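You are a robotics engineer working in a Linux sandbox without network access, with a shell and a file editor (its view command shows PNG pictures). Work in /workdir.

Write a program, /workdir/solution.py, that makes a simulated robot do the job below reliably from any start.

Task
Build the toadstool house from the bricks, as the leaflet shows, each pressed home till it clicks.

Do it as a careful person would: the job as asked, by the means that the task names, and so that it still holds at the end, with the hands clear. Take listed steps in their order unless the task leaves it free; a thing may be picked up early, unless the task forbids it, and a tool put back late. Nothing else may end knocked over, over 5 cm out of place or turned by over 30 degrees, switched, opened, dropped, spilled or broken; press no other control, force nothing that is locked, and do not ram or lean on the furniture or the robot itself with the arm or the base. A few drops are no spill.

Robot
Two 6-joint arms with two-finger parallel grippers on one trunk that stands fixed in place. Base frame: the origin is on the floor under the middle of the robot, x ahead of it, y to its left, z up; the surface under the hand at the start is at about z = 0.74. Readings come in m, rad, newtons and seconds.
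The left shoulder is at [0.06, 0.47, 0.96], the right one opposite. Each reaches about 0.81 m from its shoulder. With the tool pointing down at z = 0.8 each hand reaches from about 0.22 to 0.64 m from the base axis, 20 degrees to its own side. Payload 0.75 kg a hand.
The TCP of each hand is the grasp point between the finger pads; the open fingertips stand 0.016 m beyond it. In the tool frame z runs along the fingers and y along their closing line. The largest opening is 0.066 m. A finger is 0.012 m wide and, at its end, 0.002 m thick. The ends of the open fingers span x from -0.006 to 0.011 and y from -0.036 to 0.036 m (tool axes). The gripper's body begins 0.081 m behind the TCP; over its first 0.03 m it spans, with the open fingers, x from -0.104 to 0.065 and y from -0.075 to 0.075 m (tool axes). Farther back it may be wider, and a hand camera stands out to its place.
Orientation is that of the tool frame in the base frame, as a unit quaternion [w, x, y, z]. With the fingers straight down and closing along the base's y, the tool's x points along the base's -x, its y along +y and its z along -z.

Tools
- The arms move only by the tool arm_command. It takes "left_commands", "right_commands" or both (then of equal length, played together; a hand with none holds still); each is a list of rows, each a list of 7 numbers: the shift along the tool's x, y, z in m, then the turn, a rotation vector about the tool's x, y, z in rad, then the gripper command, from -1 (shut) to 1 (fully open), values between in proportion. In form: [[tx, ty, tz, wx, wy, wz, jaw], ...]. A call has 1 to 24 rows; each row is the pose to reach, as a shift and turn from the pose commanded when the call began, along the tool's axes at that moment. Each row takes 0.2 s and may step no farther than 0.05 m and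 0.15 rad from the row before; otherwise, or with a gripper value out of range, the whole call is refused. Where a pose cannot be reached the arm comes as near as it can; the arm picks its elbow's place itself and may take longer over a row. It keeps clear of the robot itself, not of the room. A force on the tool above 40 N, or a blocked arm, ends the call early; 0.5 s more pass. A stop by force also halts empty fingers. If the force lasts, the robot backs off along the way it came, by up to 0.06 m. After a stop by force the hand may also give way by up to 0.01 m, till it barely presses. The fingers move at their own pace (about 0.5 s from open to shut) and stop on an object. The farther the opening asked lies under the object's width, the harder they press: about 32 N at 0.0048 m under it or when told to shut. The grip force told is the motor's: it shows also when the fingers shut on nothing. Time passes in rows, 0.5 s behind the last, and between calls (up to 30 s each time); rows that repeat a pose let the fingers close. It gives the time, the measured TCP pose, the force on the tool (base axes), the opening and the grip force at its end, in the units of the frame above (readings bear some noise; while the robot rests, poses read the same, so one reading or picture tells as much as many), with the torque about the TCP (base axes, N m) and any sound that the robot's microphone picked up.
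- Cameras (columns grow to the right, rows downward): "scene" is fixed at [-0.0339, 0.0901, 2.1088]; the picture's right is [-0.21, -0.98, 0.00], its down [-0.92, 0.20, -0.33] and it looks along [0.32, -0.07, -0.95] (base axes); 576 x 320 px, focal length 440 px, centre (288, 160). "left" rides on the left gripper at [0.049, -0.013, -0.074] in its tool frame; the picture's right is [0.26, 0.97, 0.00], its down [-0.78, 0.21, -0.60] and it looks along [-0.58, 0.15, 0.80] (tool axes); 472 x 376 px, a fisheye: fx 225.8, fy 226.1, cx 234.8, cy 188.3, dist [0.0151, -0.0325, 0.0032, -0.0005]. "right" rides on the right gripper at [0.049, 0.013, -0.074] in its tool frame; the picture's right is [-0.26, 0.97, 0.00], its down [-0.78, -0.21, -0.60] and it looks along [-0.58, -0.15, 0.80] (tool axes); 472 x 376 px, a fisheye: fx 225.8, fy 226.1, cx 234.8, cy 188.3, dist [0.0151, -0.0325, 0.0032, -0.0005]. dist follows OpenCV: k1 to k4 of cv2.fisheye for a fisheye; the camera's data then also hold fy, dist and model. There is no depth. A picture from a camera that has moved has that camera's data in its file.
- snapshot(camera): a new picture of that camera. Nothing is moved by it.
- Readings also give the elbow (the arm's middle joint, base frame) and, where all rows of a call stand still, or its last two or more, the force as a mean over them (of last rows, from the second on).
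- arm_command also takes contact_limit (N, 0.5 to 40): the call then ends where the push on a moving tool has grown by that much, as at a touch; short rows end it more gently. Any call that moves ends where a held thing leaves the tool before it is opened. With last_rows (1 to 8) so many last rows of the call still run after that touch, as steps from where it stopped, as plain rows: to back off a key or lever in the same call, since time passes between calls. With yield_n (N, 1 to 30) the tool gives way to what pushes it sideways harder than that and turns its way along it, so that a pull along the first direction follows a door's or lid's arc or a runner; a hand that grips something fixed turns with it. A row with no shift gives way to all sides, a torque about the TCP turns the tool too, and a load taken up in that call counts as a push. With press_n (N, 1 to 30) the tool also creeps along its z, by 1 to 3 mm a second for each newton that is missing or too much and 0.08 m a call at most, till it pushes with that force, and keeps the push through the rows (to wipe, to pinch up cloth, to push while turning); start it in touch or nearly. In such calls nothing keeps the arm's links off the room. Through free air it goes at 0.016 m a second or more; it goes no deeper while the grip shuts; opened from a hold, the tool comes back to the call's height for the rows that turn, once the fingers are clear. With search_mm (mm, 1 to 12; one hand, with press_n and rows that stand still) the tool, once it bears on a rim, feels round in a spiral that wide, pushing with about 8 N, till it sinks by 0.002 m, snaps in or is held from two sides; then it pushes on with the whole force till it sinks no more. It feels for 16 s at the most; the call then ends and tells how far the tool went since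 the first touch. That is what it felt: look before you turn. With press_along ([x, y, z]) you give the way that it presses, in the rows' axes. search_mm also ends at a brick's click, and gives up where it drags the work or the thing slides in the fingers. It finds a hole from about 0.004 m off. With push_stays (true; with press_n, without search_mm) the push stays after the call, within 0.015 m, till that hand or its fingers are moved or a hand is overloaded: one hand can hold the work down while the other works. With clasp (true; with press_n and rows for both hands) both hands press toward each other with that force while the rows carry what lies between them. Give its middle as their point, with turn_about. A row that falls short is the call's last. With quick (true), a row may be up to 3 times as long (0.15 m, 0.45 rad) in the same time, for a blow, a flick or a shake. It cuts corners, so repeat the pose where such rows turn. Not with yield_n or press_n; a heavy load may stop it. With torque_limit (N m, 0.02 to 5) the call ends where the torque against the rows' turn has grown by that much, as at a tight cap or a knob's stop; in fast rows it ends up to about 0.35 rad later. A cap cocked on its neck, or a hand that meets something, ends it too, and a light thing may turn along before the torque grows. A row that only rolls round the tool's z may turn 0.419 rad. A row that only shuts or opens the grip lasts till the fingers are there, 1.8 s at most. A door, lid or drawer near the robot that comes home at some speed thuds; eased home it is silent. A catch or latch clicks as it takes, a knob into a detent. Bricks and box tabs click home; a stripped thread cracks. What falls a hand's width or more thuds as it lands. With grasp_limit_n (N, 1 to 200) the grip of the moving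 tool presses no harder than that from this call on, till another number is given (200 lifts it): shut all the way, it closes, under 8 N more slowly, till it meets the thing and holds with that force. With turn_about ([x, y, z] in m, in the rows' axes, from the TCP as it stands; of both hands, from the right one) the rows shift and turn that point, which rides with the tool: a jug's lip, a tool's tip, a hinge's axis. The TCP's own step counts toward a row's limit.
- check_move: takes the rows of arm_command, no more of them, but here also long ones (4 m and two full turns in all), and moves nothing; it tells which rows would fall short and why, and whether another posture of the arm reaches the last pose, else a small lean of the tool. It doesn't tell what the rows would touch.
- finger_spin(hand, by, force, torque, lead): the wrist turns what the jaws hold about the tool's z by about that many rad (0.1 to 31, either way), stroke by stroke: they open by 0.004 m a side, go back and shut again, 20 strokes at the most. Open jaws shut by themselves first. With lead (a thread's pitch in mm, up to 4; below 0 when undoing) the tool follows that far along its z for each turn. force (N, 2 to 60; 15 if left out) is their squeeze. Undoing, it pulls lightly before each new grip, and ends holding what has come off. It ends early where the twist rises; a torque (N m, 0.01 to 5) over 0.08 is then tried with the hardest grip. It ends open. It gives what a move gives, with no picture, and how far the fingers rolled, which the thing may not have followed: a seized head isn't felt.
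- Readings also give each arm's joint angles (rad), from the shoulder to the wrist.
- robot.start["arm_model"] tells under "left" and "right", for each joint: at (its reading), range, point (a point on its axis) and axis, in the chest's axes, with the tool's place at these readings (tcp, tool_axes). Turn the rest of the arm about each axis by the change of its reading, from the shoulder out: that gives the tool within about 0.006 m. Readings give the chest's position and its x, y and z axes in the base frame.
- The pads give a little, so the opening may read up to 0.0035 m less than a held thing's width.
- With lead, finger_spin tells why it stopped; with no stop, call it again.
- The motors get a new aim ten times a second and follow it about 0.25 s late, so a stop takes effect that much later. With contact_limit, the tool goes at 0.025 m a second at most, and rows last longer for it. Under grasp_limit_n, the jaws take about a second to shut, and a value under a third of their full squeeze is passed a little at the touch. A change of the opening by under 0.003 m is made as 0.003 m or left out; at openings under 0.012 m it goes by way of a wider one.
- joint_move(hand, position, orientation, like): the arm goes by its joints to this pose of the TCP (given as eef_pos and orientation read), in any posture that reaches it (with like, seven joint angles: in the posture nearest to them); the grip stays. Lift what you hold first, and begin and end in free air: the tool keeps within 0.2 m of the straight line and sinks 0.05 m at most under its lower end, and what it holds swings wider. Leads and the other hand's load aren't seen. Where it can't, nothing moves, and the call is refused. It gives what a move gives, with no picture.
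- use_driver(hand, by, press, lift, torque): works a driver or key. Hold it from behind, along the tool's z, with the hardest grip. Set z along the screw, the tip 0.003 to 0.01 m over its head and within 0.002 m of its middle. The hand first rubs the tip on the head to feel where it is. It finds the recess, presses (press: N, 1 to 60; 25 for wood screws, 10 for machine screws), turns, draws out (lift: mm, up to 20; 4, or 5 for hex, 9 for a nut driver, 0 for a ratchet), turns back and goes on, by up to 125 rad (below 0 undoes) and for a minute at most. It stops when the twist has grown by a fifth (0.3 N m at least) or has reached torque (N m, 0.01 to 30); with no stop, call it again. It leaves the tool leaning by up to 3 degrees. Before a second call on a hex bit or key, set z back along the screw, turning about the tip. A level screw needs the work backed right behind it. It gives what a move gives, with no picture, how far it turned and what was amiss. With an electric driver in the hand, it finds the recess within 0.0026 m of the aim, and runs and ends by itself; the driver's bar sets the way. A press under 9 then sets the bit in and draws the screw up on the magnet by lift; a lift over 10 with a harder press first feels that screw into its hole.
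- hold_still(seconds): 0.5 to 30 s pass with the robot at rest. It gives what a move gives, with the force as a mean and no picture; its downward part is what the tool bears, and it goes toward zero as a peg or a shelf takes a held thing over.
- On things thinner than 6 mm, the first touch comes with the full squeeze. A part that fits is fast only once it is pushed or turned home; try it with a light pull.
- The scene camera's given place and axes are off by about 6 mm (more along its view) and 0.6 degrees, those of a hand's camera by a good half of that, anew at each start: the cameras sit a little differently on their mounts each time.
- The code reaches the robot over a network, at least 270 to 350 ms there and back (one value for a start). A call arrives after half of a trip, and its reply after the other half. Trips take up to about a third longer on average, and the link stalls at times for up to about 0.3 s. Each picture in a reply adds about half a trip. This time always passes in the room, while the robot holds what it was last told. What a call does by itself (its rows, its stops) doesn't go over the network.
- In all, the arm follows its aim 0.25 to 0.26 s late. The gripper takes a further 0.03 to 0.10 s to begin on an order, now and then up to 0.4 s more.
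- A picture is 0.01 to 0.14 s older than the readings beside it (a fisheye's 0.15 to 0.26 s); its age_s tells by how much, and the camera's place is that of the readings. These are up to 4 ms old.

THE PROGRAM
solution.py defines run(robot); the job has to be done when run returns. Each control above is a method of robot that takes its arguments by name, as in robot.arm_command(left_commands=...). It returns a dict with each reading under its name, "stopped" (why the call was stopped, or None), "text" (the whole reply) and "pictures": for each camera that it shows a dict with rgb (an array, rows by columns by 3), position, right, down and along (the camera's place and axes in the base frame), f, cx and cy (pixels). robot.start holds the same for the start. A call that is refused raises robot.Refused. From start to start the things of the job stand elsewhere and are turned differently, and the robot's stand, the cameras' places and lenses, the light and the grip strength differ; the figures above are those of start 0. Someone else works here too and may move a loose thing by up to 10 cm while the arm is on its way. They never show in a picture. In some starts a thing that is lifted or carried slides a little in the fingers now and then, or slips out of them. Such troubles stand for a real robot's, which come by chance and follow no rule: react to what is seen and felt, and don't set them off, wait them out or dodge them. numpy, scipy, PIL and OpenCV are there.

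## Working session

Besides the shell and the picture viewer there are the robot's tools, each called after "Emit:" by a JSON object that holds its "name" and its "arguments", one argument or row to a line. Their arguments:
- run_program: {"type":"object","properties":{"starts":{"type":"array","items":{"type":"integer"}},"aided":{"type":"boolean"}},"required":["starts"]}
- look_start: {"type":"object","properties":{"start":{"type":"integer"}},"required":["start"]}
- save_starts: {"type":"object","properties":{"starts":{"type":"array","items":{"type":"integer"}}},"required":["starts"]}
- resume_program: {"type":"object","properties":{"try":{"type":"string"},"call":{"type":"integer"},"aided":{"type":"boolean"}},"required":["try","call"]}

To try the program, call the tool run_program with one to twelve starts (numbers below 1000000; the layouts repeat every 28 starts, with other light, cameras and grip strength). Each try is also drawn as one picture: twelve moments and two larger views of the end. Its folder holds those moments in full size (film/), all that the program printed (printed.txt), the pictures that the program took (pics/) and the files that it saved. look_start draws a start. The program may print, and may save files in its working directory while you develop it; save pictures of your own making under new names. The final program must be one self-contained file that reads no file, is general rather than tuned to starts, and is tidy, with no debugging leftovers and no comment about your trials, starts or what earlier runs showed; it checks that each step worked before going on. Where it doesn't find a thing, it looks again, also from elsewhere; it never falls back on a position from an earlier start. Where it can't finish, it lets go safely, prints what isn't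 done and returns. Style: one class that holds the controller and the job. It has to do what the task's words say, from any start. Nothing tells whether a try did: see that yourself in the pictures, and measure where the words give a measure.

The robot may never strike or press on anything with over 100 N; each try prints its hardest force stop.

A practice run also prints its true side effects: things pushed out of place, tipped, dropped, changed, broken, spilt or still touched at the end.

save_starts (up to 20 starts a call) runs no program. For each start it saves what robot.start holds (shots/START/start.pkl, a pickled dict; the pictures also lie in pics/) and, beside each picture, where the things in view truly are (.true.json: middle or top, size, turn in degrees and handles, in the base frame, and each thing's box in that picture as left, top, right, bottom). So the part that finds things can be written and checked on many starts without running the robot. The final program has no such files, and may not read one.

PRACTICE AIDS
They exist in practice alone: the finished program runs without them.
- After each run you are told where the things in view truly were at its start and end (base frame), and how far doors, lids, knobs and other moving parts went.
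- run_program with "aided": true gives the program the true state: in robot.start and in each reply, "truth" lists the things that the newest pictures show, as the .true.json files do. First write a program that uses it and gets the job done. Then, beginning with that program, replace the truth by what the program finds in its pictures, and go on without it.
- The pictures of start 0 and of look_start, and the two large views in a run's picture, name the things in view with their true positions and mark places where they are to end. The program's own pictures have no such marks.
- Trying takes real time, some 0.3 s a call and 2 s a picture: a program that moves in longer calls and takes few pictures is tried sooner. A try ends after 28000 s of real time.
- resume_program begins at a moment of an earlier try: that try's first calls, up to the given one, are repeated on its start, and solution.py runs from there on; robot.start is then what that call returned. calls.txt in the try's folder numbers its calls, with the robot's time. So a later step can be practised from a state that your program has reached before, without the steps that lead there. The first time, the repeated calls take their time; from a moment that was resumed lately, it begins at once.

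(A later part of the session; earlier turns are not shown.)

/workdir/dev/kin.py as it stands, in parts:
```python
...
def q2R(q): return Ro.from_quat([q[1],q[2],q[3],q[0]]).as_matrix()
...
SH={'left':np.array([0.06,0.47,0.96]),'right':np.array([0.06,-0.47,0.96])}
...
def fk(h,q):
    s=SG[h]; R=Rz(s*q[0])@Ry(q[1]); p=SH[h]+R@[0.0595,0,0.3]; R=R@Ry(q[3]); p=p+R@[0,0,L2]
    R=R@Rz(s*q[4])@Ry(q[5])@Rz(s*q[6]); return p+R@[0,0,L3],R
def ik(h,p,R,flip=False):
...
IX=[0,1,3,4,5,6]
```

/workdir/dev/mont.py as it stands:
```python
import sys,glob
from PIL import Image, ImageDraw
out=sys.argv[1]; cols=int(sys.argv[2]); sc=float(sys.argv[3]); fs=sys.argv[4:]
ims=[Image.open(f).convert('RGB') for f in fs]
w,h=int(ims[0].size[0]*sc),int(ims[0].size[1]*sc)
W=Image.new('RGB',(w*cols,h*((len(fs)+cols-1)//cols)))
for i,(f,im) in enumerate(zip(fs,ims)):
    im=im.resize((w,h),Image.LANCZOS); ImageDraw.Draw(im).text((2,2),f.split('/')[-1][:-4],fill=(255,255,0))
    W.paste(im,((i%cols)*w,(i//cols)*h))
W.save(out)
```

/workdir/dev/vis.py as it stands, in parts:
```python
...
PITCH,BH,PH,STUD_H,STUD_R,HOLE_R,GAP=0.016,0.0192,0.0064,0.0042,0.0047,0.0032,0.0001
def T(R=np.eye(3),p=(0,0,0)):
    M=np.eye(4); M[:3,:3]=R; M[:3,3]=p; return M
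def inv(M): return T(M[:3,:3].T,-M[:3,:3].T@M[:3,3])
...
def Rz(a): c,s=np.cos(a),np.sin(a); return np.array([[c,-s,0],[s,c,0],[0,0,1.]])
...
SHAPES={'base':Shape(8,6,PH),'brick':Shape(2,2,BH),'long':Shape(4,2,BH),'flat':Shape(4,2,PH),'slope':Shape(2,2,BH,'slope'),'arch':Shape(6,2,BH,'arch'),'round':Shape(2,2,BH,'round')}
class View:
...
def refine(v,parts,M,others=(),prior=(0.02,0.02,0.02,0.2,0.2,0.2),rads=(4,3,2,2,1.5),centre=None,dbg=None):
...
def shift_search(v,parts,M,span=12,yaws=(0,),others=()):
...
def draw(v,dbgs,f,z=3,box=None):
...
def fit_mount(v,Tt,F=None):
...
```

```bash
cd /workdir; sed -i 's/^FINGER=.*/FINGER=np.array([[10.9,43.6,1],[9.05,33,16],[-1.25,33,16],[-6.6,34.4,1]])*1e-3/' dev/vis.py
cat > dev/proto.py <<'E'
import pickle, time
np.set_printoptions(precision=1,suppress=True,linewidth=200)
DOWN=np.diag([-1.,1,-1])
def rv(R): return Ro.from_matrix(R).as_rotvec()
class Dev:
    def __init__(s,robot):
        s.r=robot; s.st=robot.start; s.log=[]; s.jaw={'left':1.,'right':1.}; s.t0=time.time()
        s.qc={h:s.q(h) for h in SH}; s.lo={h:np.array([-3,-16,-6,-6,-8,-3])*1e-3 for h in SH}; s.W=np.array([5.5,27,17,7,9,9])*1e-3
        s.mount={}; s.dR={h:np.eye(3) for h in SH}; s.dp={h:np.zeros(3) for h in SH}; s.n=0
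    def calib(s,h,p):
        v=View(p); Tt=s.raw(h); t=fit_mount(v,Tt)[0]; s.mount[h]=T(p=-t)@inv(Tt)@v.pose; print('mount',t*1e3)
    def raw(s,h): return T(q2R(s.st[h+'_orientation']),s.st[h+'_eef_pos'])
    def tool(s,h): M=s.raw(h); return T(s.dR[h]@M[:3,:3],M[:3,3]+s.dp[h])
    def q(s,h): M=s.raw(h); return ik(h,M[:3,3],M[:3,:3])[IX]
    def F(s,h,q): p,R=fk(h,np.insert(q,2,0)); return T(R,p)
    def call(s,name,**k):
        r=getattr(s.r,name)(**k); s.n+=1
        if 'time_s' in r: s.st=r
        s.log.append((name,k,{a:b for a,b in r.items() if a!='pictures'}))
        return r
    def extra(s,r):
        return [l for l in r['text'].split('\n') if not l.startswith(('left','right','chest')) or 'hand' in l]
    def move(s,h,M,jaw=None,v=0.03,w=0.12,hold=0,quiet=False,**k):
        if jaw is not None: s.jaw[h]=jaw
        q=s.q(h); qt=ik(h,M[:3,3]-s.dp[h],s.dR[h].T@M[:3,:3])[IX]; d=qt-q
        off=np.where(d>0.0007,s.lo[h]+s.W,np.where(d<-0.0007,s.lo[h],np.clip(s.qc[h]-q,s.lo[h]+.2*s.W,s.lo[h]+.8*s.W)))
        D=inv(s.F(h,s.qc[h]))@s.F(h,qt+off); t=D[:3,3]; r_=rv(D[:3,:3])
        n=int(max(1,np.ceil(np.linalg.norm(t)/v),np.ceil(np.linalg.norm(r_)/w))); assert n+hold<=24
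        rows=[list(map(float,np.r_[t*(i+1)/n,r_*(i+1)/n,s.jaw[h]])) for i in range(n)]; rows+=[rows[-1]]*hold
        r=s.call('arm_command',**{h+'_commands':rows},**k); s.qc[h]=qt+off
        q1=s.q(h); o=s.qc[h]-q1
        if not k and not r['stopped']:
            s.lo[h]=np.where(q1-q>0.002,o-s.W,np.where(q1-q<-0.002,o,np.clip(s.lo[h],o-s.W,o)))
        else: s.qc[h]=q1+s.lo[h]+s.W/2
        A=s.tool(h)
        if not quiet: print(s.n,'move err',(A[:3,3]-M[:3,3])*1e3,np.degrees(rv(A[:3,:3]@M[:3,:3].T)),'F',s.st[h+'_wrist_force'],r['stopped'])
        return r
    def raw_rows(s,h,rows,**k):
        a=s.tool(h); r=s.call('arm_command',**{h+'_commands':[list(map(float,x)) for x in rows]},**k); b=s.tool(h); s.jaw[h]=rows[-1][6]
        print(s.n,k,'moved',(b[:3,3]-a[:3,3])*1e3,np.degrees(rv(b[:3,:3]@a[:3,:3].T)),'F',s.st[h+'_wrist_force'],'w',s.st[h+'_gripper_width'],s.st[h+'_finger_force'],s.extra(r))
        return r
    def grip(s,h,j,**k): return s.raw_rows(h,[[0]*6+[j]],**k)
    def snap(s,h,tag=''):
        r=s.call('snapshot',camera=h); p=r['pictures'][h]
        s.log.append(('pic',tag,h,p,{a:b for a,b in s.st.items() if a!='pictures'},r.get('truth')))
        s.truth=r.get('truth'); v=View(p)
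        if h in s.mount: v.pose=s.tool(h)@s.mount[h]
        return v
    def level(s,h,M):
        # make M flat on the table by changing the correction
        z=M[:3,2]; a=np.cross(z,[0,0,1]); R=Ro.from_rotvec(a).as_matrix(); c=s.tool(h)[:3,3]
        G=T(R,c-R@c); M=G@M; dz=0.74-M[2,3]; s.dR[h]=R@s.dR[h]; s.dp[h]=s.dp[h]+[0,0,dz]; M[2,3]=0.74; return M
    def save(s): pickle.dump(s.log,open('log.pkl','wb'))
def locate(v,parts,M,span=12,others=(),yaws=(-6,-3,0,3,6),name=None,**k):
    M,sc=shift_search(v,parts,M,span,np.radians(yaws),others) if span else (M,0)
    M,q,C=refine(v,parts,M,others,rads=(5,4,3,3,2),**k); d={}; M,q,C=refine(v,parts,M,others,dbg=d,**k)
    if name: draw(v,[d],name+'.png',2)
    return M,q
def show(M): return str(M[:3,3]*1e3)+' '+str(np.degrees(rv(M[:3,:3])))
E
cat dev/kin.py dev/vis.py dev/proto.py > solution.py; cat >> solution.py <<'E'
def run(robot):
    d=Dev(robot); h='right'; I=np.eye(4)
    try:
        d.calib(h,robot.start['pictures'][h])
        d.move('left',T(DOWN,[0.3,0.45,1.0]))
        d.move(h,T(DOWN,[0.33,-0.119,0.83])); v=d.snap(h)
        house=[(SHAPES['base'],I)]
        Mp=T(Rz(np.radians(-150)),[0.321,-0.119,0.74]); M,q=locate(v,house,Mp,14,name='plate0'); print(show(M),q)
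        E=Mp@inv(M); A=d.tool(h); B=E@A; d.dR[h]=E[:3,:3]; d.dp[h]=B[:3,3]-A[:3,3]; print(np.degrees(rv(d.dR[h])),d.dp[h]*1e3)
        Mb=T(Rz(np.radians(39)),[0.457,-0.309,0.74]); br=[(SHAPES['brick'],I)]
        G=T(DOWN,[0.003,0,0.022])
        d.move(h,T(p=[0,0,0.04])@Mb@G); v=d.snap(h); Mb,q=locate(v,br,Mb,14,name='brick0'); print(show(Mb),q)
        Mb=d.level(h,Mb)
        d.move(h,T(p=[0,0,0.025])@Mb@G); d.move(h,Mb@G,v=0.01); d.move(h,Mb@G,v=0.01); v=d.snap(h); Mb,q=locate(v,br,Mb,0,name='brick1'); print(show(Mb),q)
        H0=inv(d.tool(h))@Mb; print('before',show(inv(H0)@T(DOWN)))
        d.grip(h,-1)
        d.move(h,T(p=[0,0,0.05])@Mb@G); v=d.snap(h); M,q=locate(v,br,d.tool(h)@H0,6,yaws=(0,),name='held0'); H=inv(d.tool(h))@M; print('held',show(inv(H)@T(DOWN)),q)
        for hgt in (0.03,0.010,0.008,0.008):
            tg=Mp@T(Rz(np.pi),[-0.032,0.016,PH])
            d.move(h,T(p=[0,0,hgt])@tg@inv(H)); v=d.snap(h); M,q=locate(v,br,d.tool(h)@H,0,name='held%d'%d.n); H=inv(d.tool(h))@M
            Mp,q2=locate(v,house,Mp,6,[(br[0][0],M)],(0,),name='house%d'%d.n); Mp=d.level(h,Mp)
            print('held',show(inv(H)@T(DOWN)),q,'rel',show(inv(Mp@T(Rz(np.pi),[-0.032,0.016,PH]))@d.tool(h)@H),q2)
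        print('calls',d.n)
        al=d.tool(h)[:3,:3].T@[0,0,-1]
        for f in (8,15,25):
            d.raw_rows(h,[[0]*6+[-1]]*10,press_n=f,press_along=al.tolist())
            v=d.snap(h); M,q=locate(v,br,d.tool(h)@H,0,name='held%d'%d.n); H=inv(d.tool(h))@M
            Mp,q2=locate(v,house,Mp,6,[(br[0][0],M)],(0,),name='house%d'%d.n); Mp=d.level(h,Mp)
            print('held',show(inv(H)@T(DOWN)),q,'rel',show(inv(Mp@T(Rz(np.pi),[-0.032,0.016,PH]))@d.tool(h)@H),q2)
        d.qc[h]=d.q(h); d.grip(h,0.4); d.move(h,T(p=[0,0,0.05])@d.tool(h)); d.snap(h)
    finally:
        d.save(); print(time.time()-d.t0)
E
```

```text
(no output)
```

Emit:
{"name": "run_program", "arguments": {
  "starts": [16],
  "aided": true
}}

```text
start 16: the program ran to its end; ended at 40 s after 29 calls; force stops 1, the hardest at 56 N; side effects: none; picture: runs/008_start16/film.png
truly, at the start (base frame, m): green base plate middle [0.321, -0.119, 0.745], turned -150.0 degrees; white two-by-two brick middle [0.517, 0.005, 0.752], turned 138.0 degrees; white two-by-two brick middle [0.457, -0.309, 0.752], turned 129.0 degrees; yellow two-by-two brick middle [0.419, -0.387, 0.752], turned -39.0 degrees; yellow two-by-two brick middle [0.526, 0.114, 0.752], turned 133.0 degrees; white two-by-six arch brick middle [0.398, 0.056, 0.752], turned 71.0 degrees; red two-by-four brick middle [0.43, 0.397, 0.752], turned -115.0 degrees; red two-by-four brick middle [0.452, -0.164, 0.752], turned -4.0 degrees; white two-by-two brick middle [0.526, -0.136, 0.752], turned 120.0 degrees; red two-by-two brick middle [0.419, 0.296, 0.752], turned 35.0 degrees; red two-by-two sloped brick middle [0.491, 0.216, 0.752], turned 135.0 degrees; red two-by-two sloped brick middle [0.322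, -0.381, 0.752], turned -142.0 degrees; red two-by-two brick middle [0.35, 0.223, 0.752], turned -38.0 degrees; red two-by-two sloped brick middle [0.467, -0.066, 0.752], turned -77.0 degrees; white two-by-two sloped brick middle [0.271, 0.129, 0.752], turned -104.0 degrees; red two-by-four building plate middle [0.272, 0.328, 0.745], turned 166.0 degrees
truly, at the end (base frame, m): green base plate middle [0.327, -0.11, 0.745], turned -150.0 degrees; white two-by-two brick middle [0.517, 0.005, 0.752], turned 138.0 degrees; white two-by-two brick middle [0.359, -0.106, 0.762], turned 119.0 degrees; yellow two-by-two brick middle [0.419, -0.387, 0.752], turned -39.0 degrees; yellow two-by-two brick middle [0.526, 0.114, 0.752], turned 133.0 degrees; white two-by-six arch brick middle [0.398, 0.056, 0.752], turned 71.0 degrees; red two-by-four brick middle [0.43, 0.397, 0.752], turned -115.0 degrees; red two-by-four brick middle [0.452, -0.164, 0.752], turned -4.0 degrees; white two-by-two brick middle [0.526, -0.136, 0.752], turned 120.0 degrees; red two-by-two brick middle [0.419, 0.296, 0.752], turned 35.0 degrees; red two-by-two sloped brick middle [0.491, 0.216, 0.752], turned 135.0 degrees; red two-by-two sloped brick middle [0.322, -0.381, 0.752], turned -142.0 degrees; red two-by-two brick middle [0.35, 0.223, 0.752], turned -38.0 degrees; red two-by-two sloped brick middle [0.467, -0.066, 0.752], turned -77.0 degrees; white two-by-two sloped brick middle [0.271, 0.129, 0.752], turned -104.0 degrees; red two-by-four building plate middle [0.272, 0.328, 0.745], turned 166.0 degrees
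1.  0. ] [-0.1  0.1  0.2] F [2.1, 0.6, 2.7] None
8 move err [-0.   1.4 -0.8] [ 0.2  0.1 -0.3] F [5.5, 2.5, -1.6] None
[ 461.9 -311.7  740.5] [ 1.8  2.4 42.5] 0.1569922772598383
before [ 4.8  0.4 20.8] [-2.2 -1.6 -2.9]
10 {} moved [-1.  -0.9 -0.5] [0. 0. 0.] F [1.8, 1.1, -0.5] w 0.0306 28.0 ['time_s: 15.6']
11 move err [-2.4 -2.6 -4.5] [-0.5  0.2  0.3] F [-2.6, -0.7, -4.6] None
held [ 8.4 -0.2 20.4] [-2.9 -1.  -0.6] 0.19691034222696815
13 move err [3.4 0.3 7.6] [-0.2 -0.8 -0.1] F [-6.4, -8.5, 0.6] None
held [ 6.6  0.5 22.6] [-3.3 -1.2 -1.2] 0.2996046110269273 rel [ 7.1 -3.9 38.2] [-1.6  9.   0.3] 0.26032582873844146
15 move err [-0.9 -0.9 -3.5] [-0.4  0.5 -0.3] F [6.4, 7.6, -3.7] None
held [ 4.4  0.6 25.1] [-0.5 -3.7 -0.4] 0.27088429648123163 rel [ 0.3 -5.1  1.9] [-1.9  3.2 -1.6] 0.22598021104272636
17 move err [-0.1 -0.9 -2.1] [-0.2 -0.1  0.3] F [6.4, 8.8, -4.4] None
held [ 6.   0.1 23.6] [0.4 0.8 1.8] 0.33872203549188307 rel [ 0.7 -2.1  6.3] [-0.  -4.4 -2. ] 0.21272685070739733
19 move err [0.2 2.4 5.1] [ 0.9 -0.6 -0.2] F [-5.2, -6.7, 0.7] None
held [ 6.8  0.1 22.3] [-0.5 -2.3  2. ] 0.3368760025798447 rel [-0.5  4.3 16.6] [ 0.7  2.4 -0.1] 0.2207764167868197
calls 20
21 {'press_n': 8, 'press_along': [-0.001096753188539137, -0.005310269713268406, 0.9999852989759472]} moved [  3.1   1.6 -12. ] [ 0.3  0.1 -0.1] F [-6.0, -5.6, 9.9] w 0.0306 27.6 ['time_s: 29.1']
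held [ 7.4 -0.1 21.6] [-4.1 -2.4 -0.3] 0.31564319709042316 rel [-0.8  5.6  5.8] [1.8 2.3 2. ] 0.2550966957653808
23 {'press_n': 15, 'press_along': [-0.001096753188539137, -0.005310269713268406, 0.9999852989759472]} moved [1.5 2.1 0. ] [ 0.6 -0.4  0.1] F [-5.8, -7.1, 17.1] w 0.0306 27.8 ['time_s: 32.7']
held [ 8.1 -0.2 20.5] [-4.7 -0.5 -0.5] 0.3269282846843487 rel [-0.6  6.1  6.4] [ 1.9 -0.4  2.3] 0.23509894643654872
25 {'press_n': 25, 'press_along': [-0.001096753188539137, -0.005310269713268406, 0.9999852989759472]} moved [ 3.3  3.5 -1.2] [ 0.9 -0.7  0. ] F [-10.2, -10.3, 28.5] w 0.0304 27.8 ['time_s: 36.2']
held [ 7.7  0.  20.9] [-2.7  0.2  2.4] 0.2551312101170007 rel [8.5 5.2 4.3] [ 0.6 -2.1 -0.8] 0.7918822584345229
27 {} moved [ 0.8 -2.  -3.7] [-0.3  0.4  0. ] F [1.6, 2.2, 0.2] w 0.0422 0.1 ['time_s: 37.9', 'stops so far: 1, the hardest at 56 N', 'stopped in row 1 (right hand): the force on the tool passed its limit at 56 N (the readings are from after the stop); the commanded pose is now the measured one']
28 move err [ -1.7  -2.8 -10.9] [-1.1  0.7  0.1] F [-0.2, -1.2, -4.8] None
46.27780890464783
```

```bash
cd /workdir; R=runs/008_start16; head -14 $R/printed.txt; python3 dev/mont.py /tmp/a.png 3 0.67 $R/plate0.png $R/brick0.png $R/brick1.png $R/held0.png $R/held14.png $R/house14.png $R/house20.png $R/house26.png $R/held26.png
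```

```text
mount [-1.   5.9 -1.9]
1 move err [-1.7  0.3 -1.4] [-0.3  0.   0. ] F [7.5, -1.0, 2.1] None
2 move err [ 1.8  1.9 13.2] [ 1.3 -0.9  0.2] F [1.4, 2.5, 2.1] None
[ 314.5 -117.2  738.3] [   6.1   -2.8 -147.5] 0.6936848293144968
[ 0.9  5.  -2.4] [15.5 -4.2 -0.2]
4 move err [-1.5  1.3 -2.5] [ 0.5  0.2 -0.4] F [2.8, 1.8, 2.4] None
[ 456.4 -318.4  742.2] [-3.8  9.4 39.9] 0.3810246447498456
6 move err [ -3.1  -1.7 -10.3] [-0.6  1.   0.4] F [-7.9, -4.9, 1.3] None
7 move err [0.3 1.  0. ] [-0.1  0.1  0.2] F [2.1, 0.6, 2.7] None
8 move err [-0.   1.4 -0.8] [ 0.2  0.1 -0.3] F [5.5, 2.5, -1.6] None
[ 461.9 -311.7  740.5] [ 1.8  2.4 42.5] 0.1569922772598383
before [ 4.8  0.4 20.8] [-2.2 -1.6 -2.9]
10 {} moved [-1.  -0.9 -0.5] [0. 0. 0.] F [1.8, 1.1, -0.5] w 0.0306 28.0 ['time_s: 15.6']
11 move err [-2.4 -2.6 -4.5] [-0.5  0.2  0.3] F [-2.6, -0.7, -4.6] None
```

View /tmp/a.png

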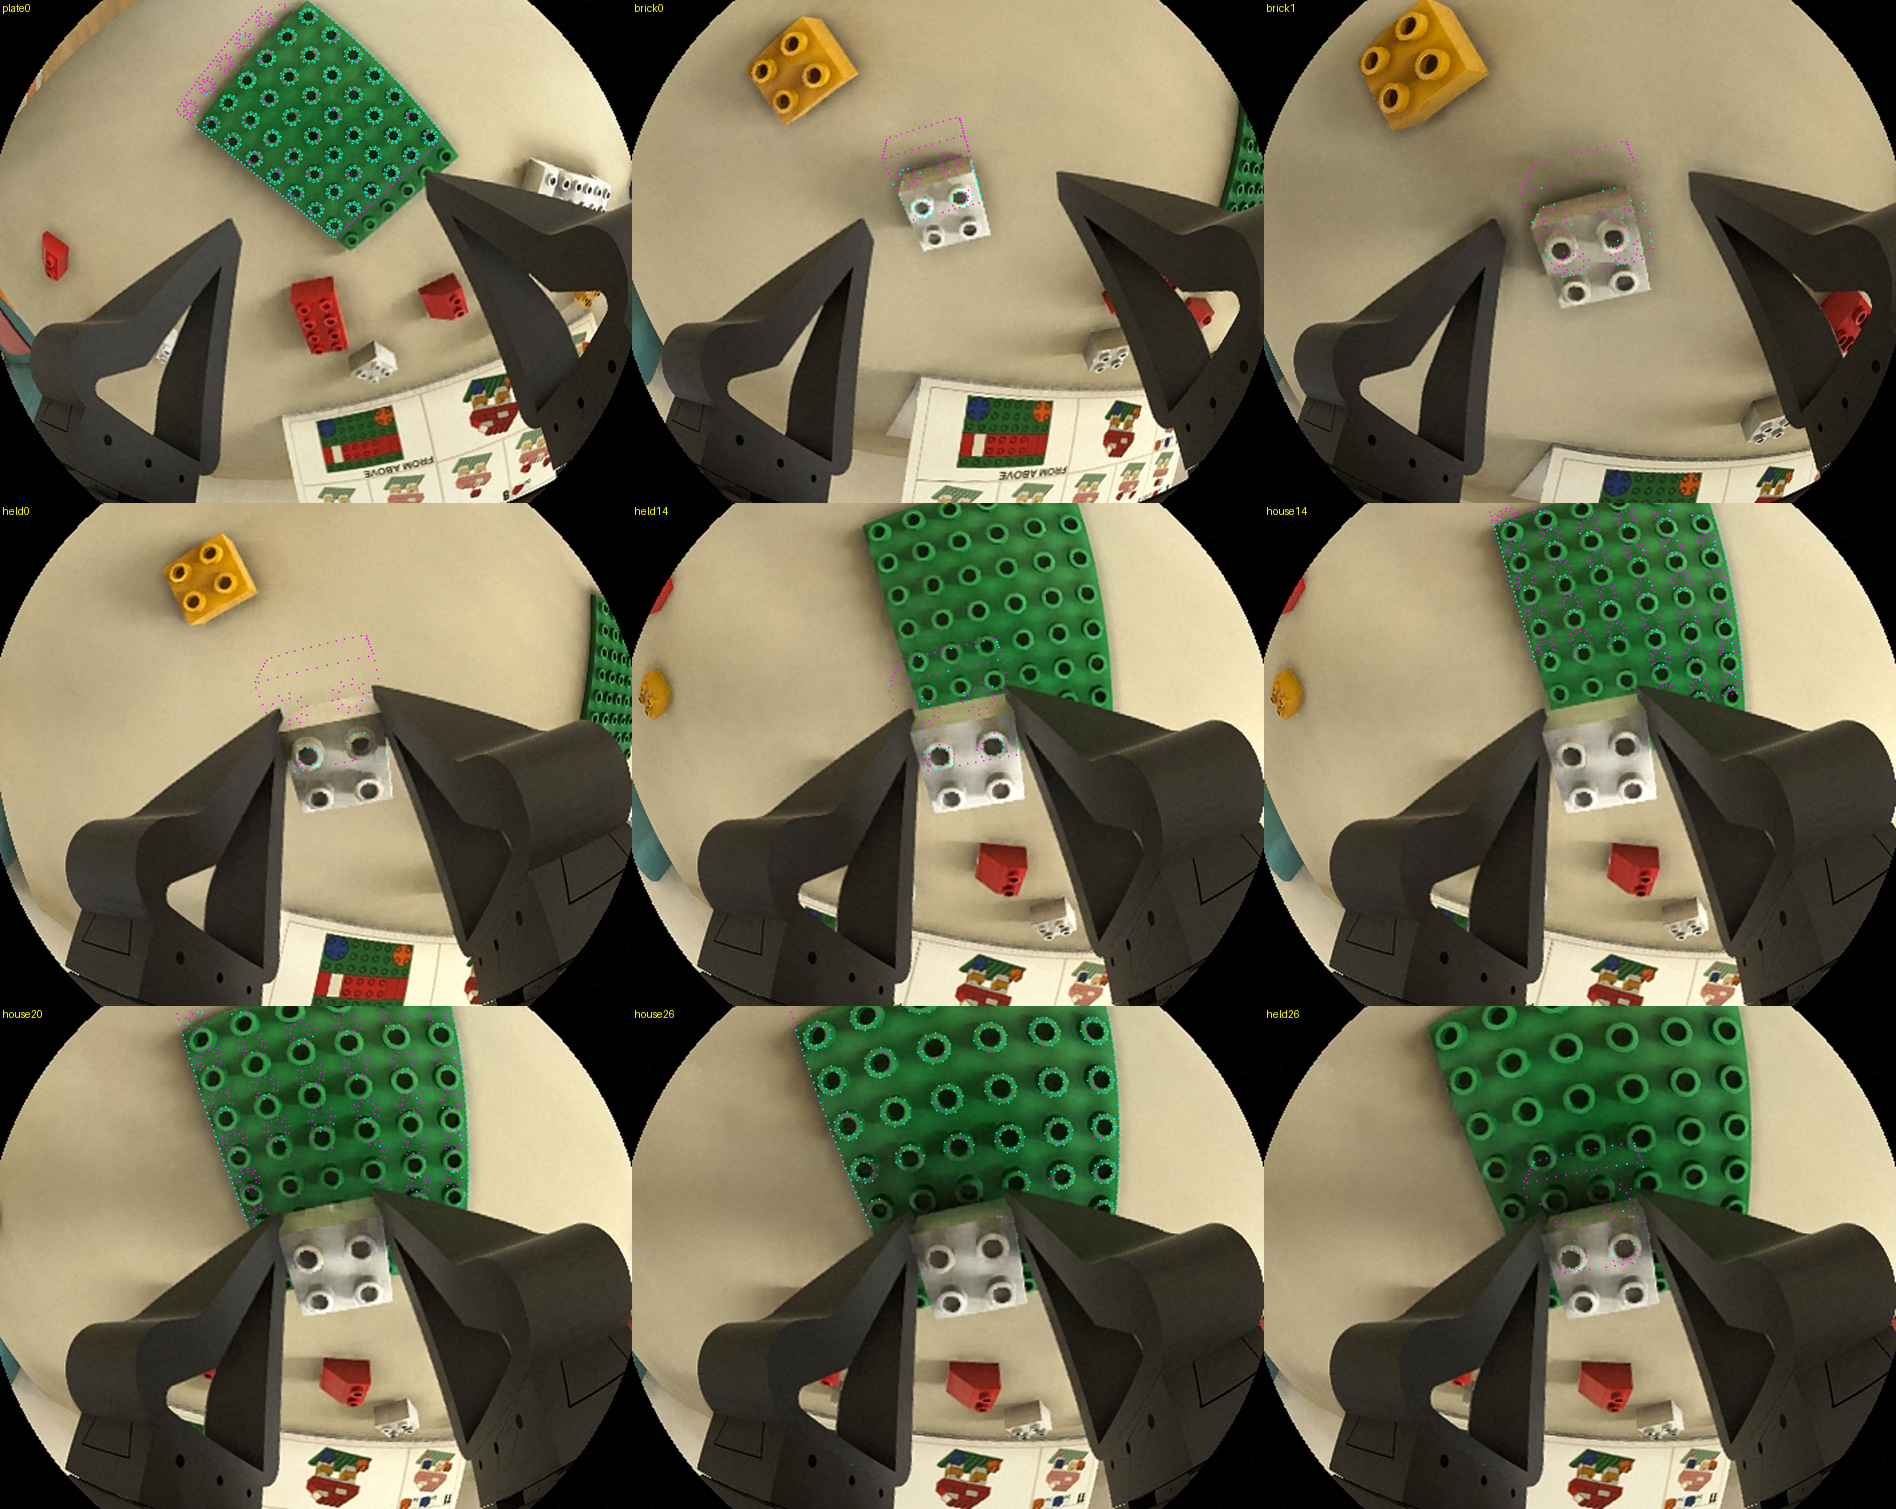

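```bash
cd /workdir; ls; ls dev runs; cat dev/kin.py; cat dev/vis.py
```

```text
dev
pics
runs
shots
solution.py
start0
dev:
base.py
cam.py
kin.py
mont.py
proto.py
vis.py

runs:
003_start14
004_start0
005_start0
006_start14
007_start16
008_start16
import numpy as np
from scipy.spatial.transform import Rotation as Ro
def q2R(q): return Ro.from_quat([q[1],q[2],q[3],q[0]]).as_matrix()
def R2q(R):
    q=Ro.from_matrix(R).as_quat(); return [float(q[3]),float(q[0]),float(q[1]),float(q[2])]
def Rz(a): c,s=np.cos(a),np.sin(a); return np.array([[c,-s,0],[s,c,0],[0,0,1.]])
def Ry(a): c,s=np.cos(a),np.sin(a); return np.array([[c,0,s],[0,1,0],[-s,0,c]])
def Rx(a): c,s=np.cos(a),np.sin(a); return np.array([[1,0,0],[0,c,-s],[0,s,c]])
SH={'left':np.array([0.06,0.47,0.96]),'right':np.array([0.06,-0.47,0.96])}
SG={'left':-1,'right':1}
L1=np.hypot(0.0595,0.3); A1=np.arctan2(0.0595,0.3); L2=0.3; L3=0.1997
def fk(h,q):
    s=SG[h]; R=Rz(s*q[0])@Ry(q[1]); p=SH[h]+R@[0.0595,0,0.3]; R=R@Ry(q[3]); p=p+R@[0,0,L2]
    R=R@Rz(s*q[4])@Ry(q[5])@Rz(s*q[6]); return p+R@[0,0,L3],R
def ik(h,p,R,flip=False):
    s=SG[h]; w=p-R[:,2]*L3-SH[h]; d=np.linalg.norm(w)
    if d>L1+L2-1e-4: return None
    az=np.arctan2(w[1],w[0]); r=np.hypot(w[0],w[1])
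    b=np.arccos((d*d-L1*L1-L2*L2)/(2*L1*L2))
    q2=np.arctan2(r,w[2])-np.arctan2(L2*np.sin(b),L1+L2*np.cos(b))-A1; q4=b+A1
    M=(Rz(az)@Ry(q2+q4)).T@R
    q6=np.arccos(np.clip(M[2,2],-1,1)); q5=np.arctan2(M[1,2],M[0,2]); q7=np.arctan2(M[2,1],-M[2,0])
    if flip:
        q6=-q6; q5-=np.pi*np.sign(q5); q7-=np.pi*np.sign(q7)
    return np.array([s*az,q2,0,q4,s*q5,q6,s*q7])
LO=np.array([-3.05,-1.815,0,0.035,-3.05,-1.83,-3.05]); HI=np.array([3.05,1.2217,0,3.1,3.05,2.199,3.05])
def ok(q,m=0.03): return q is not None and all((q[i]>LO[i]+m and q[i]<HI[i]-m) for i in (0,1,3,4,5,6))
def jac(h,q):
    s=SG[h]; z=np.array([0,0,1.]); y=np.array([0,1.,0])
    R1=Rz(s*q[0]); R2=R1@Ry(q[1]); pe=SH[h]+R2@[0.0595,0,0.3]; R4=R2@Ry(q[3]); pw=pe+R4@[0,0,L2]
    R5=R4@Rz(s*q[4]); R6=R5@Ry(q[5]); p=pw+R6@[0,0,L3]
    ax=[s*z,R1@y,R1@y,s*R4@z,R5@y,s*R6@z]; pt=[SH[h],SH[h],pe,pw,pw,pw]
    return np.array([np.r_[np.cross(a,p-o),a] for a,o in zip(ax,pt)]).T
IX=[0,1,3,4,5,6]
import numpy as np, cv2
from scipy.spatial.transform import Rotation as Ro
PITCH,BH,PH,STUD_H,STUD_R,HOLE_R,GAP=0.016,0.0192,0.0064,0.0042,0.0047,0.0032,0.0001
def T(R=np.eye(3),p=(0,0,0)):
    M=np.eye(4); M[:3,:3]=R; M[:3,3]=p; return M
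def inv(M): return T(M[:3,:3].T,-M[:3,:3].T@M[:3,3])
def app(M,X): return X@M[:3,:3].T+M[:3,3]
def Rz(a): c,s=np.cos(a),np.sin(a); return np.array([[c,-s,0],[s,c,0],[0,0,1.]])
class Shape:
    def __init__(s,nx,ny,h,kind='box'):
        a,b=nx*PITCH/2-GAP,ny*PITCH/2-GAP
        s.half=np.array([a,b]); s.h=h; s.kind=kind
        s.studs=np.array([[(i-(nx-1)/2)*PITCH,(j-(ny-1)/2)*PITCH,h] for i in range(nx) for j in range(ny) if kind!='slope' or i==0])
        prof=[(-a,0),(a,0),(a,h),(-a,h)]
        if kind=='slope': prof=[(-a,0),(a,0),(a,0.0034),(0,h),(-a,h)]
        parts=[prof]
        if kind=='arch':
            c=a-PITCH
            parts=[[(-a,0),(-c,0),(-c,h),(-a,h)],[(c,0),(a,0),(a,h),(c,h)],[(-c,0.0128),(c,0.0128),(c,h),(-c,h)]]
        P,D,K=[],[],[]
        def line(p,q,k=0):
            p,q=np.array(p),np.array(q); L=np.linalg.norm(q-p); n=max(1,int(L/0.0025))
            for i in range(n): P.append(p+(q-p)*(i+.5)/n); D.append((q-p)/L); K.append(k)
        def circle(c,r,n,k):
            for t in (np.arange(n)+.5)*2*np.pi/n:
                P.append(c+r*np.array([np.cos(t),np.sin(t),0])); D.append([-np.sin(t),np.cos(t),0]); K.append(k)
        s.solids=[]
        if kind=='round':
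            for z in (0,h): circle(np.array([0,0,z]),a,40,0)
            t=np.arange(16)*np.pi/8
            s.solids.append(np.r_[np.c_[np.cos(t),np.sin(t),0*t,-a*.985+0*t],[[0,0,-1,0],[0,0,1,-h]]])
        else:
            if kind=='arch': segs=[((-a,0),(-c,0)),((c,0),(a,0)),((a,0),(a,h)),((a,h),(-a,h)),((-a,h),(-a,0))]
            else: segs=list(zip(prof,prof[1:]+prof[:1]))
            for (x0,z0),(x1,z1) in segs:
                for y in (-b,b): line((x0,y,z0),(x1,y,z1))
            for x,z in prof: line((x,-b,z),(x,b,z))
            for pr in parts:
                pl=[[0,1,0,-b],[0,-1,0,-b]]
                for (x0,z0),(x1,z1) in zip(pr,pr[1:]+pr[:1]):
                    n=np.array([z1-z0,x0-x1]); n=n/np.linalg.norm(n); pl.append([n[0],0,n[1],-n@(x0,z0)])
                s.solids.append(np.array(pl))
        for c_ in s.studs:
            circle(c_+[0,0,STUD_H],STUD_R,10,1); circle(c_+[0,0,STUD_H],HOLE_R,10,2)
        s.P,s.D,s.K=np.array(P),np.array(D),np.array(K)
    def hides(s,X,eye):
        d=eye-X; hid=np.zeros(len(X),bool)
        for pl in s.solids:
            f=X@pl[:,:3].T+pl[:,3]+0.0002; g=d@pl[:,:3].T
            g=np.where(np.abs(g)<1e-12,1e-12,g); t=-f/g
            hid|=np.maximum(np.where(g<0,t,0).max(1),0)<np.where(g>0,t,1).min(1)
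        dz=np.where(np.abs(d[:,2])<1e-9,1e-9,d[:,2])
        for z in (0.15,0.55,0.95):
            t=(s.h+STUD_H*z-X[:,2])/dz; Y=X[:,:2]+t[:,None]*d[:,:2]
            m=(t>0)&(t<1)&(np.abs(Y)<s.half+0.001).all(1)
            if m.any(): hid[m]|=(((Y[m,None]-s.studs[:,:2])**2).sum(2)<(STUD_R+0.0004)**2).any(1)
        return hid
SHAPES={'base':Shape(8,6,PH),'brick':Shape(2,2,BH),'long':Shape(4,2,BH),'flat':Shape(4,2,PH),'slope':Shape(2,2,BH,'slope'),'arch':Shape(6,2,BH,'arch'),'round':Shape(2,2,BH,'round')}
class View:
    def __init__(s,p):
        s.p=p; s.pose=T(np.stack([p['right'],p['down'],p['along']],1),p['position'])
        u,_,vt=np.linalg.svd(s.pose[:3,:3]); s.pose[:3,:3]=u@vt
        s.img=p['rgb'].astype(np.float32); s.sm=cv2.GaussianBlur(s.img,(0,0),0.7)
        mx=s.sm.max(2); mn=s.sm.min(2)
        dark=((mx<105)&(mx-mn<14+0.15*mx)).astype(np.uint8)
        dark=cv2.morphologyEx(dark,cv2.MORPH_OPEN,np.ones((3,3),np.uint8))
        n,lab,st,_=cv2.connectedComponentsWithStats(dark)
        big=(st[:,4]>600); big[0]=False
        s.blocked=cv2.dilate(big[lab].astype(np.uint8),np.ones((7,7),np.uint8))>0
        s.blocked[:3]=s.blocked[-3:]=True; s.blocked[:,:3]=s.blocked[:,-3:]=True
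    def pix(s,c):
        p=s.p
        if 'dist' not in p: return c[...,:2]/c[...,2:]*p['f']+[p['cx'],p['cy']]
        r=np.hypot(c[...,0],c[...,1])+1e-12; th=np.arctan2(r,c[...,2]); k=p['dist']; t2=th*th
        d=th*(1+t2*(k[0]+t2*(k[1]+t2*(k[2]+t2*k[3]))))/r
        return c[...,:2]*d[...,None]*[p['f'],p['fy']]+[p['cx']+OFF,p['cy']+OFF]
    def project(s,X): return s.pix(app(inv(s.pose),X))
    def free(s,uv):
        h,w=s.blocked.shape
        return ~s.blocked[np.clip(np.round(uv[...,1]),0,h-1).astype(int),np.clip(np.round(uv[...,0]),0,w-1).astype(int)]
    def sample(s,uv):
        uv=uv.astype(np.float32); return cv2.remap(s.sm,uv[...,0],uv[...,1],cv2.INTER_LINEAR,borderMode=cv2.BORDER_REPLICATE)
OFF=0.0
def outline(v,parts,M,others=()):
    """visible edge samples, in the frame M, of parts [(shape,pose in M)]; others [(shape, world pose)] hide them"""
    P=np.vstack([app(m,s.P) for s,m in parts]); D=np.vstack([s.D@m[:3,:3].T for s,m in parts]); K=np.concatenate([s.K for s,m in parts])
    X=app(M,P); keep=v.free(v.project(X)); P,D,K,X=P[keep],D[keep],K[keep],X[keep]
    for s,m in [(s,M@m) for s,m in parts]+list(others):
        im=inv(m); keep=~s.hides(app(im,X),app(im,v.pose[:3,3])); P,D,K,X=P[keep],D[keep],K[keep],X[keep]
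    return P,D,K
def normals(v,M,P,D):
    X=app(M,P); uv=v.project(X); t=v.project(X+1e-4*D@M[:3,:3].T)-uv; t/=np.linalg.norm(t,axis=1,keepdims=True)+1e-12
    return X,uv,np.c_[-t[:,1],t[:,0]]
def strength(v,uv,n,K,rad):
    s=np.arange(-rad-0.5,rad+0.51,0.5); pr=v.sample(uv[:,None]+s[None,:,None]*n[:,None]); g=pr[:,2:]-pr[:,:-2]
    mag=np.linalg.norm(g,axis=2); sg=g.sum(2)/np.sqrt(3)
    e=np.where(K[:,None]==0,mag,np.where(K[:,None]==1,sg,-sg))
    return s[1:-1],np.maximum(e,0)
def refine(v,parts,M,others=(),prior=(0.02,0.02,0.02,0.2,0.2,0.2),rads=(4,3,2,2,1.5),centre=None,dbg=None):
    M=M.copy(); x=np.zeros(6); W0=np.diag(1/np.array(prior)**2)
    for it,rad in enumerate(rads):
        if it in (0,2): P,D,K=outline(v,parts,M,others)
        if len(P)<10: return M,0,None
        X,uv,n=normals(v,M,P,D); s,e=strength(v,uv,-n,K,rad); n=-n
        pk=(e[:,1:-1]>=e[:,:-2])&(e[:,1:-1]>e[:,2:])
        sc=np.where(pk,np.sqrt(e[:,1:-1])*np.exp(-0.5*(s[1:-1]/rad*1.2)**2),0); i=sc.argmax(1)+1; a=np.arange(len(i))
        l,c,r=e[a,i-1],e[a,i],e[a,i+1]; off=s[i]+0.25*(l-r)/np.minimum(l-2*c+r,-1e-6)
        w0=(sc.max(1)>0)*c*c/(c*c+8**2)
        c0=M[:3,3] if centre is None else app(M,centre)
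        G=np.stack([((v.project(X+1e-5*d)-uv)*n).sum(1)*1e5 for d in np.eye(3)],1); J=np.c_[G,np.cross(X-c0,G)]
        dx=np.zeros(6)
        for k in range(4):
            res=off-J@dx; w=w0/(1+(res/(0.25*rad))**2)**(1 if k<2 else 2)
            H=J.T@(J*w[:,None])+W0; dx=np.linalg.solve(H,J.T@(w*off)-W0@x)
        x+=dx; R=Ro.from_rotvec(dx[3:]).as_matrix(); M=T(R,c0+dx[:3]-R@c0)@M
    res=off-J@dx
    if dbg is not None: dbg.update(uv=uv+n*(J@dx)[:,None],n=n,res=res,w=w,w0=w0,K=K,P=P)
    return M,float((w0*(np.abs(res)<0.8)).mean()),np.linalg.inv(H)
def shift_search(v,parts,M,span=12,yaws=(0,),others=()):
    best=None
    gx=cv2.Sobel(v.sm,cv2.CV_32F,1,0)/8; gy=cv2.Sobel(v.sm,cv2.CV_32F,0,1)/8
    P,D,K=outline(v,parts,M,others)
    sh=np.mgrid[-span:span+1,-span:span+1].reshape(2,-1).T
    h,w=v.blocked.shape
    for y in yaws:
        My=M@T(Rz(y)); X,uv,n=normals(v,My,P,D); n=-n
        q=np.round(uv).astype(int)[:,None]+sh; ix=np.clip(q[...,1],0,h-1)*w+np.clip(q[...,0],0,w-1)
        g=gx.reshape(-1,3)[ix]*n[:,None,0:1]+gy.reshape(-1,3)[ix]*n[:,None,1:2]
        mag=np.linalg.norm(g,axis=2); sg=g.sum(2)/np.sqrt(3)
        e=np.where(K[:,None]==0,mag,np.where(K[:,None]==1,sg,-sg)); sc=(e/(np.abs(e)+10)*~v.blocked.ravel()[ix]).mean(0)
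        i=sc.argmax()
        if best is None or sc[i]>best[0]: best=(sc[i],My,sh[i])
    sc,My,d=best; c=My[:3,3]; uv=v.project(c)
    J=np.stack([(v.project(c+1e-4*e)-uv)*1e4 for e in np.eye(3)[:2]],1)
    My=My.copy(); My[:2,3]+=np.linalg.solve(J,d); return My,sc
def draw(v,dbgs,f,z=3,box=None):
    im=cv2.resize(v.p['rgb'][:,:,::-1],None,fx=z,fy=z,interpolation=cv2.INTER_CUBIC).copy()
    for d in dbgs:
        if 'uv' not in d: continue
        for uv,r,w in zip(d['uv'],d['res'],d['w0']):
            q=((uv+0.5)*z-0.5).round().astype(int); cv2.circle(im,tuple(q),1,(255,255,0) if abs(r)<0.8 and w>0.3 else (255,0,255),-1)
    if box: im=im[box[1]*z:box[3]*z,box[0]*z:box[2]*z]
    if f: cv2.imwrite(f,im)
    return im
def finger_pts(F):
    P,D=[],[]
    for sg in (-1,1):
        f=(F*[1,sg,1])[::sg]
        for a,b in zip(f,f[1:]):
            for t in np.linspace(0.15,0.85,8): P.append(a+(b-a)*t); D.append((b-a)/np.linalg.norm(b-a))
    return np.array(P),np.array(D)
FINGER=np.array([[10.9,43.6,1],[9.05,33,16],[-1.25,33,16],[-6.6,34.4,1]])*1e-3
def fit_mount(v,Tt,F=None):
    P,D=finger_pts(FINGER if F is None else F)
    g=np.mgrid[-8:8.1:1,-8:8.1:1,-6:6.1:2].reshape(3,-1).T*1e-3
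    X,uv,n=normals(v,Tt,P,D)
    uvs=v.project(app(Tt,P[None]+g[:,None]))
    a=v.sample(uvs+2*n).max(2); b=v.sample(uvs-2*n).max(2)
    sc=np.clip(SGN*(a-b),-30,50).mean(1); t=g[sc.argmax()].copy()
    for rad in (3,2,2):
        M=Tt@T(p=t); X,uv,n=normals(v,M,P,D); n=n*SGN
        s,e=strength(v,uv,n,np.ones(len(P)),rad); i=np.clip(e.argmax(1),1,len(s)-2); a=np.arange(len(i))
        l,c,r=e[a,i-1],e[a,i],e[a,i+1]; off=s[i]+np.clip(0.25*(l-r)/np.minimum(l-2*c+r,-1e-6),-.5,.5)
        J=np.stack([((v.project(X+1e-5*d)-uv)*n).sum(1)*1e5 for d in Tt[:3,:3].T],1); dx=np.zeros(3)
        for k in range(4):
            w=c*c/(c*c+100)/(1+((off-J@dx)/0.7)**2); dx=np.linalg.solve(J.T@(J*w[:,None])+np.eye(3)/0.004**2*.25,J.T@(w*off))
        t+=dx
    return t,off-J@dx,w,uv+n*off[:,None],n
SGN=1
```

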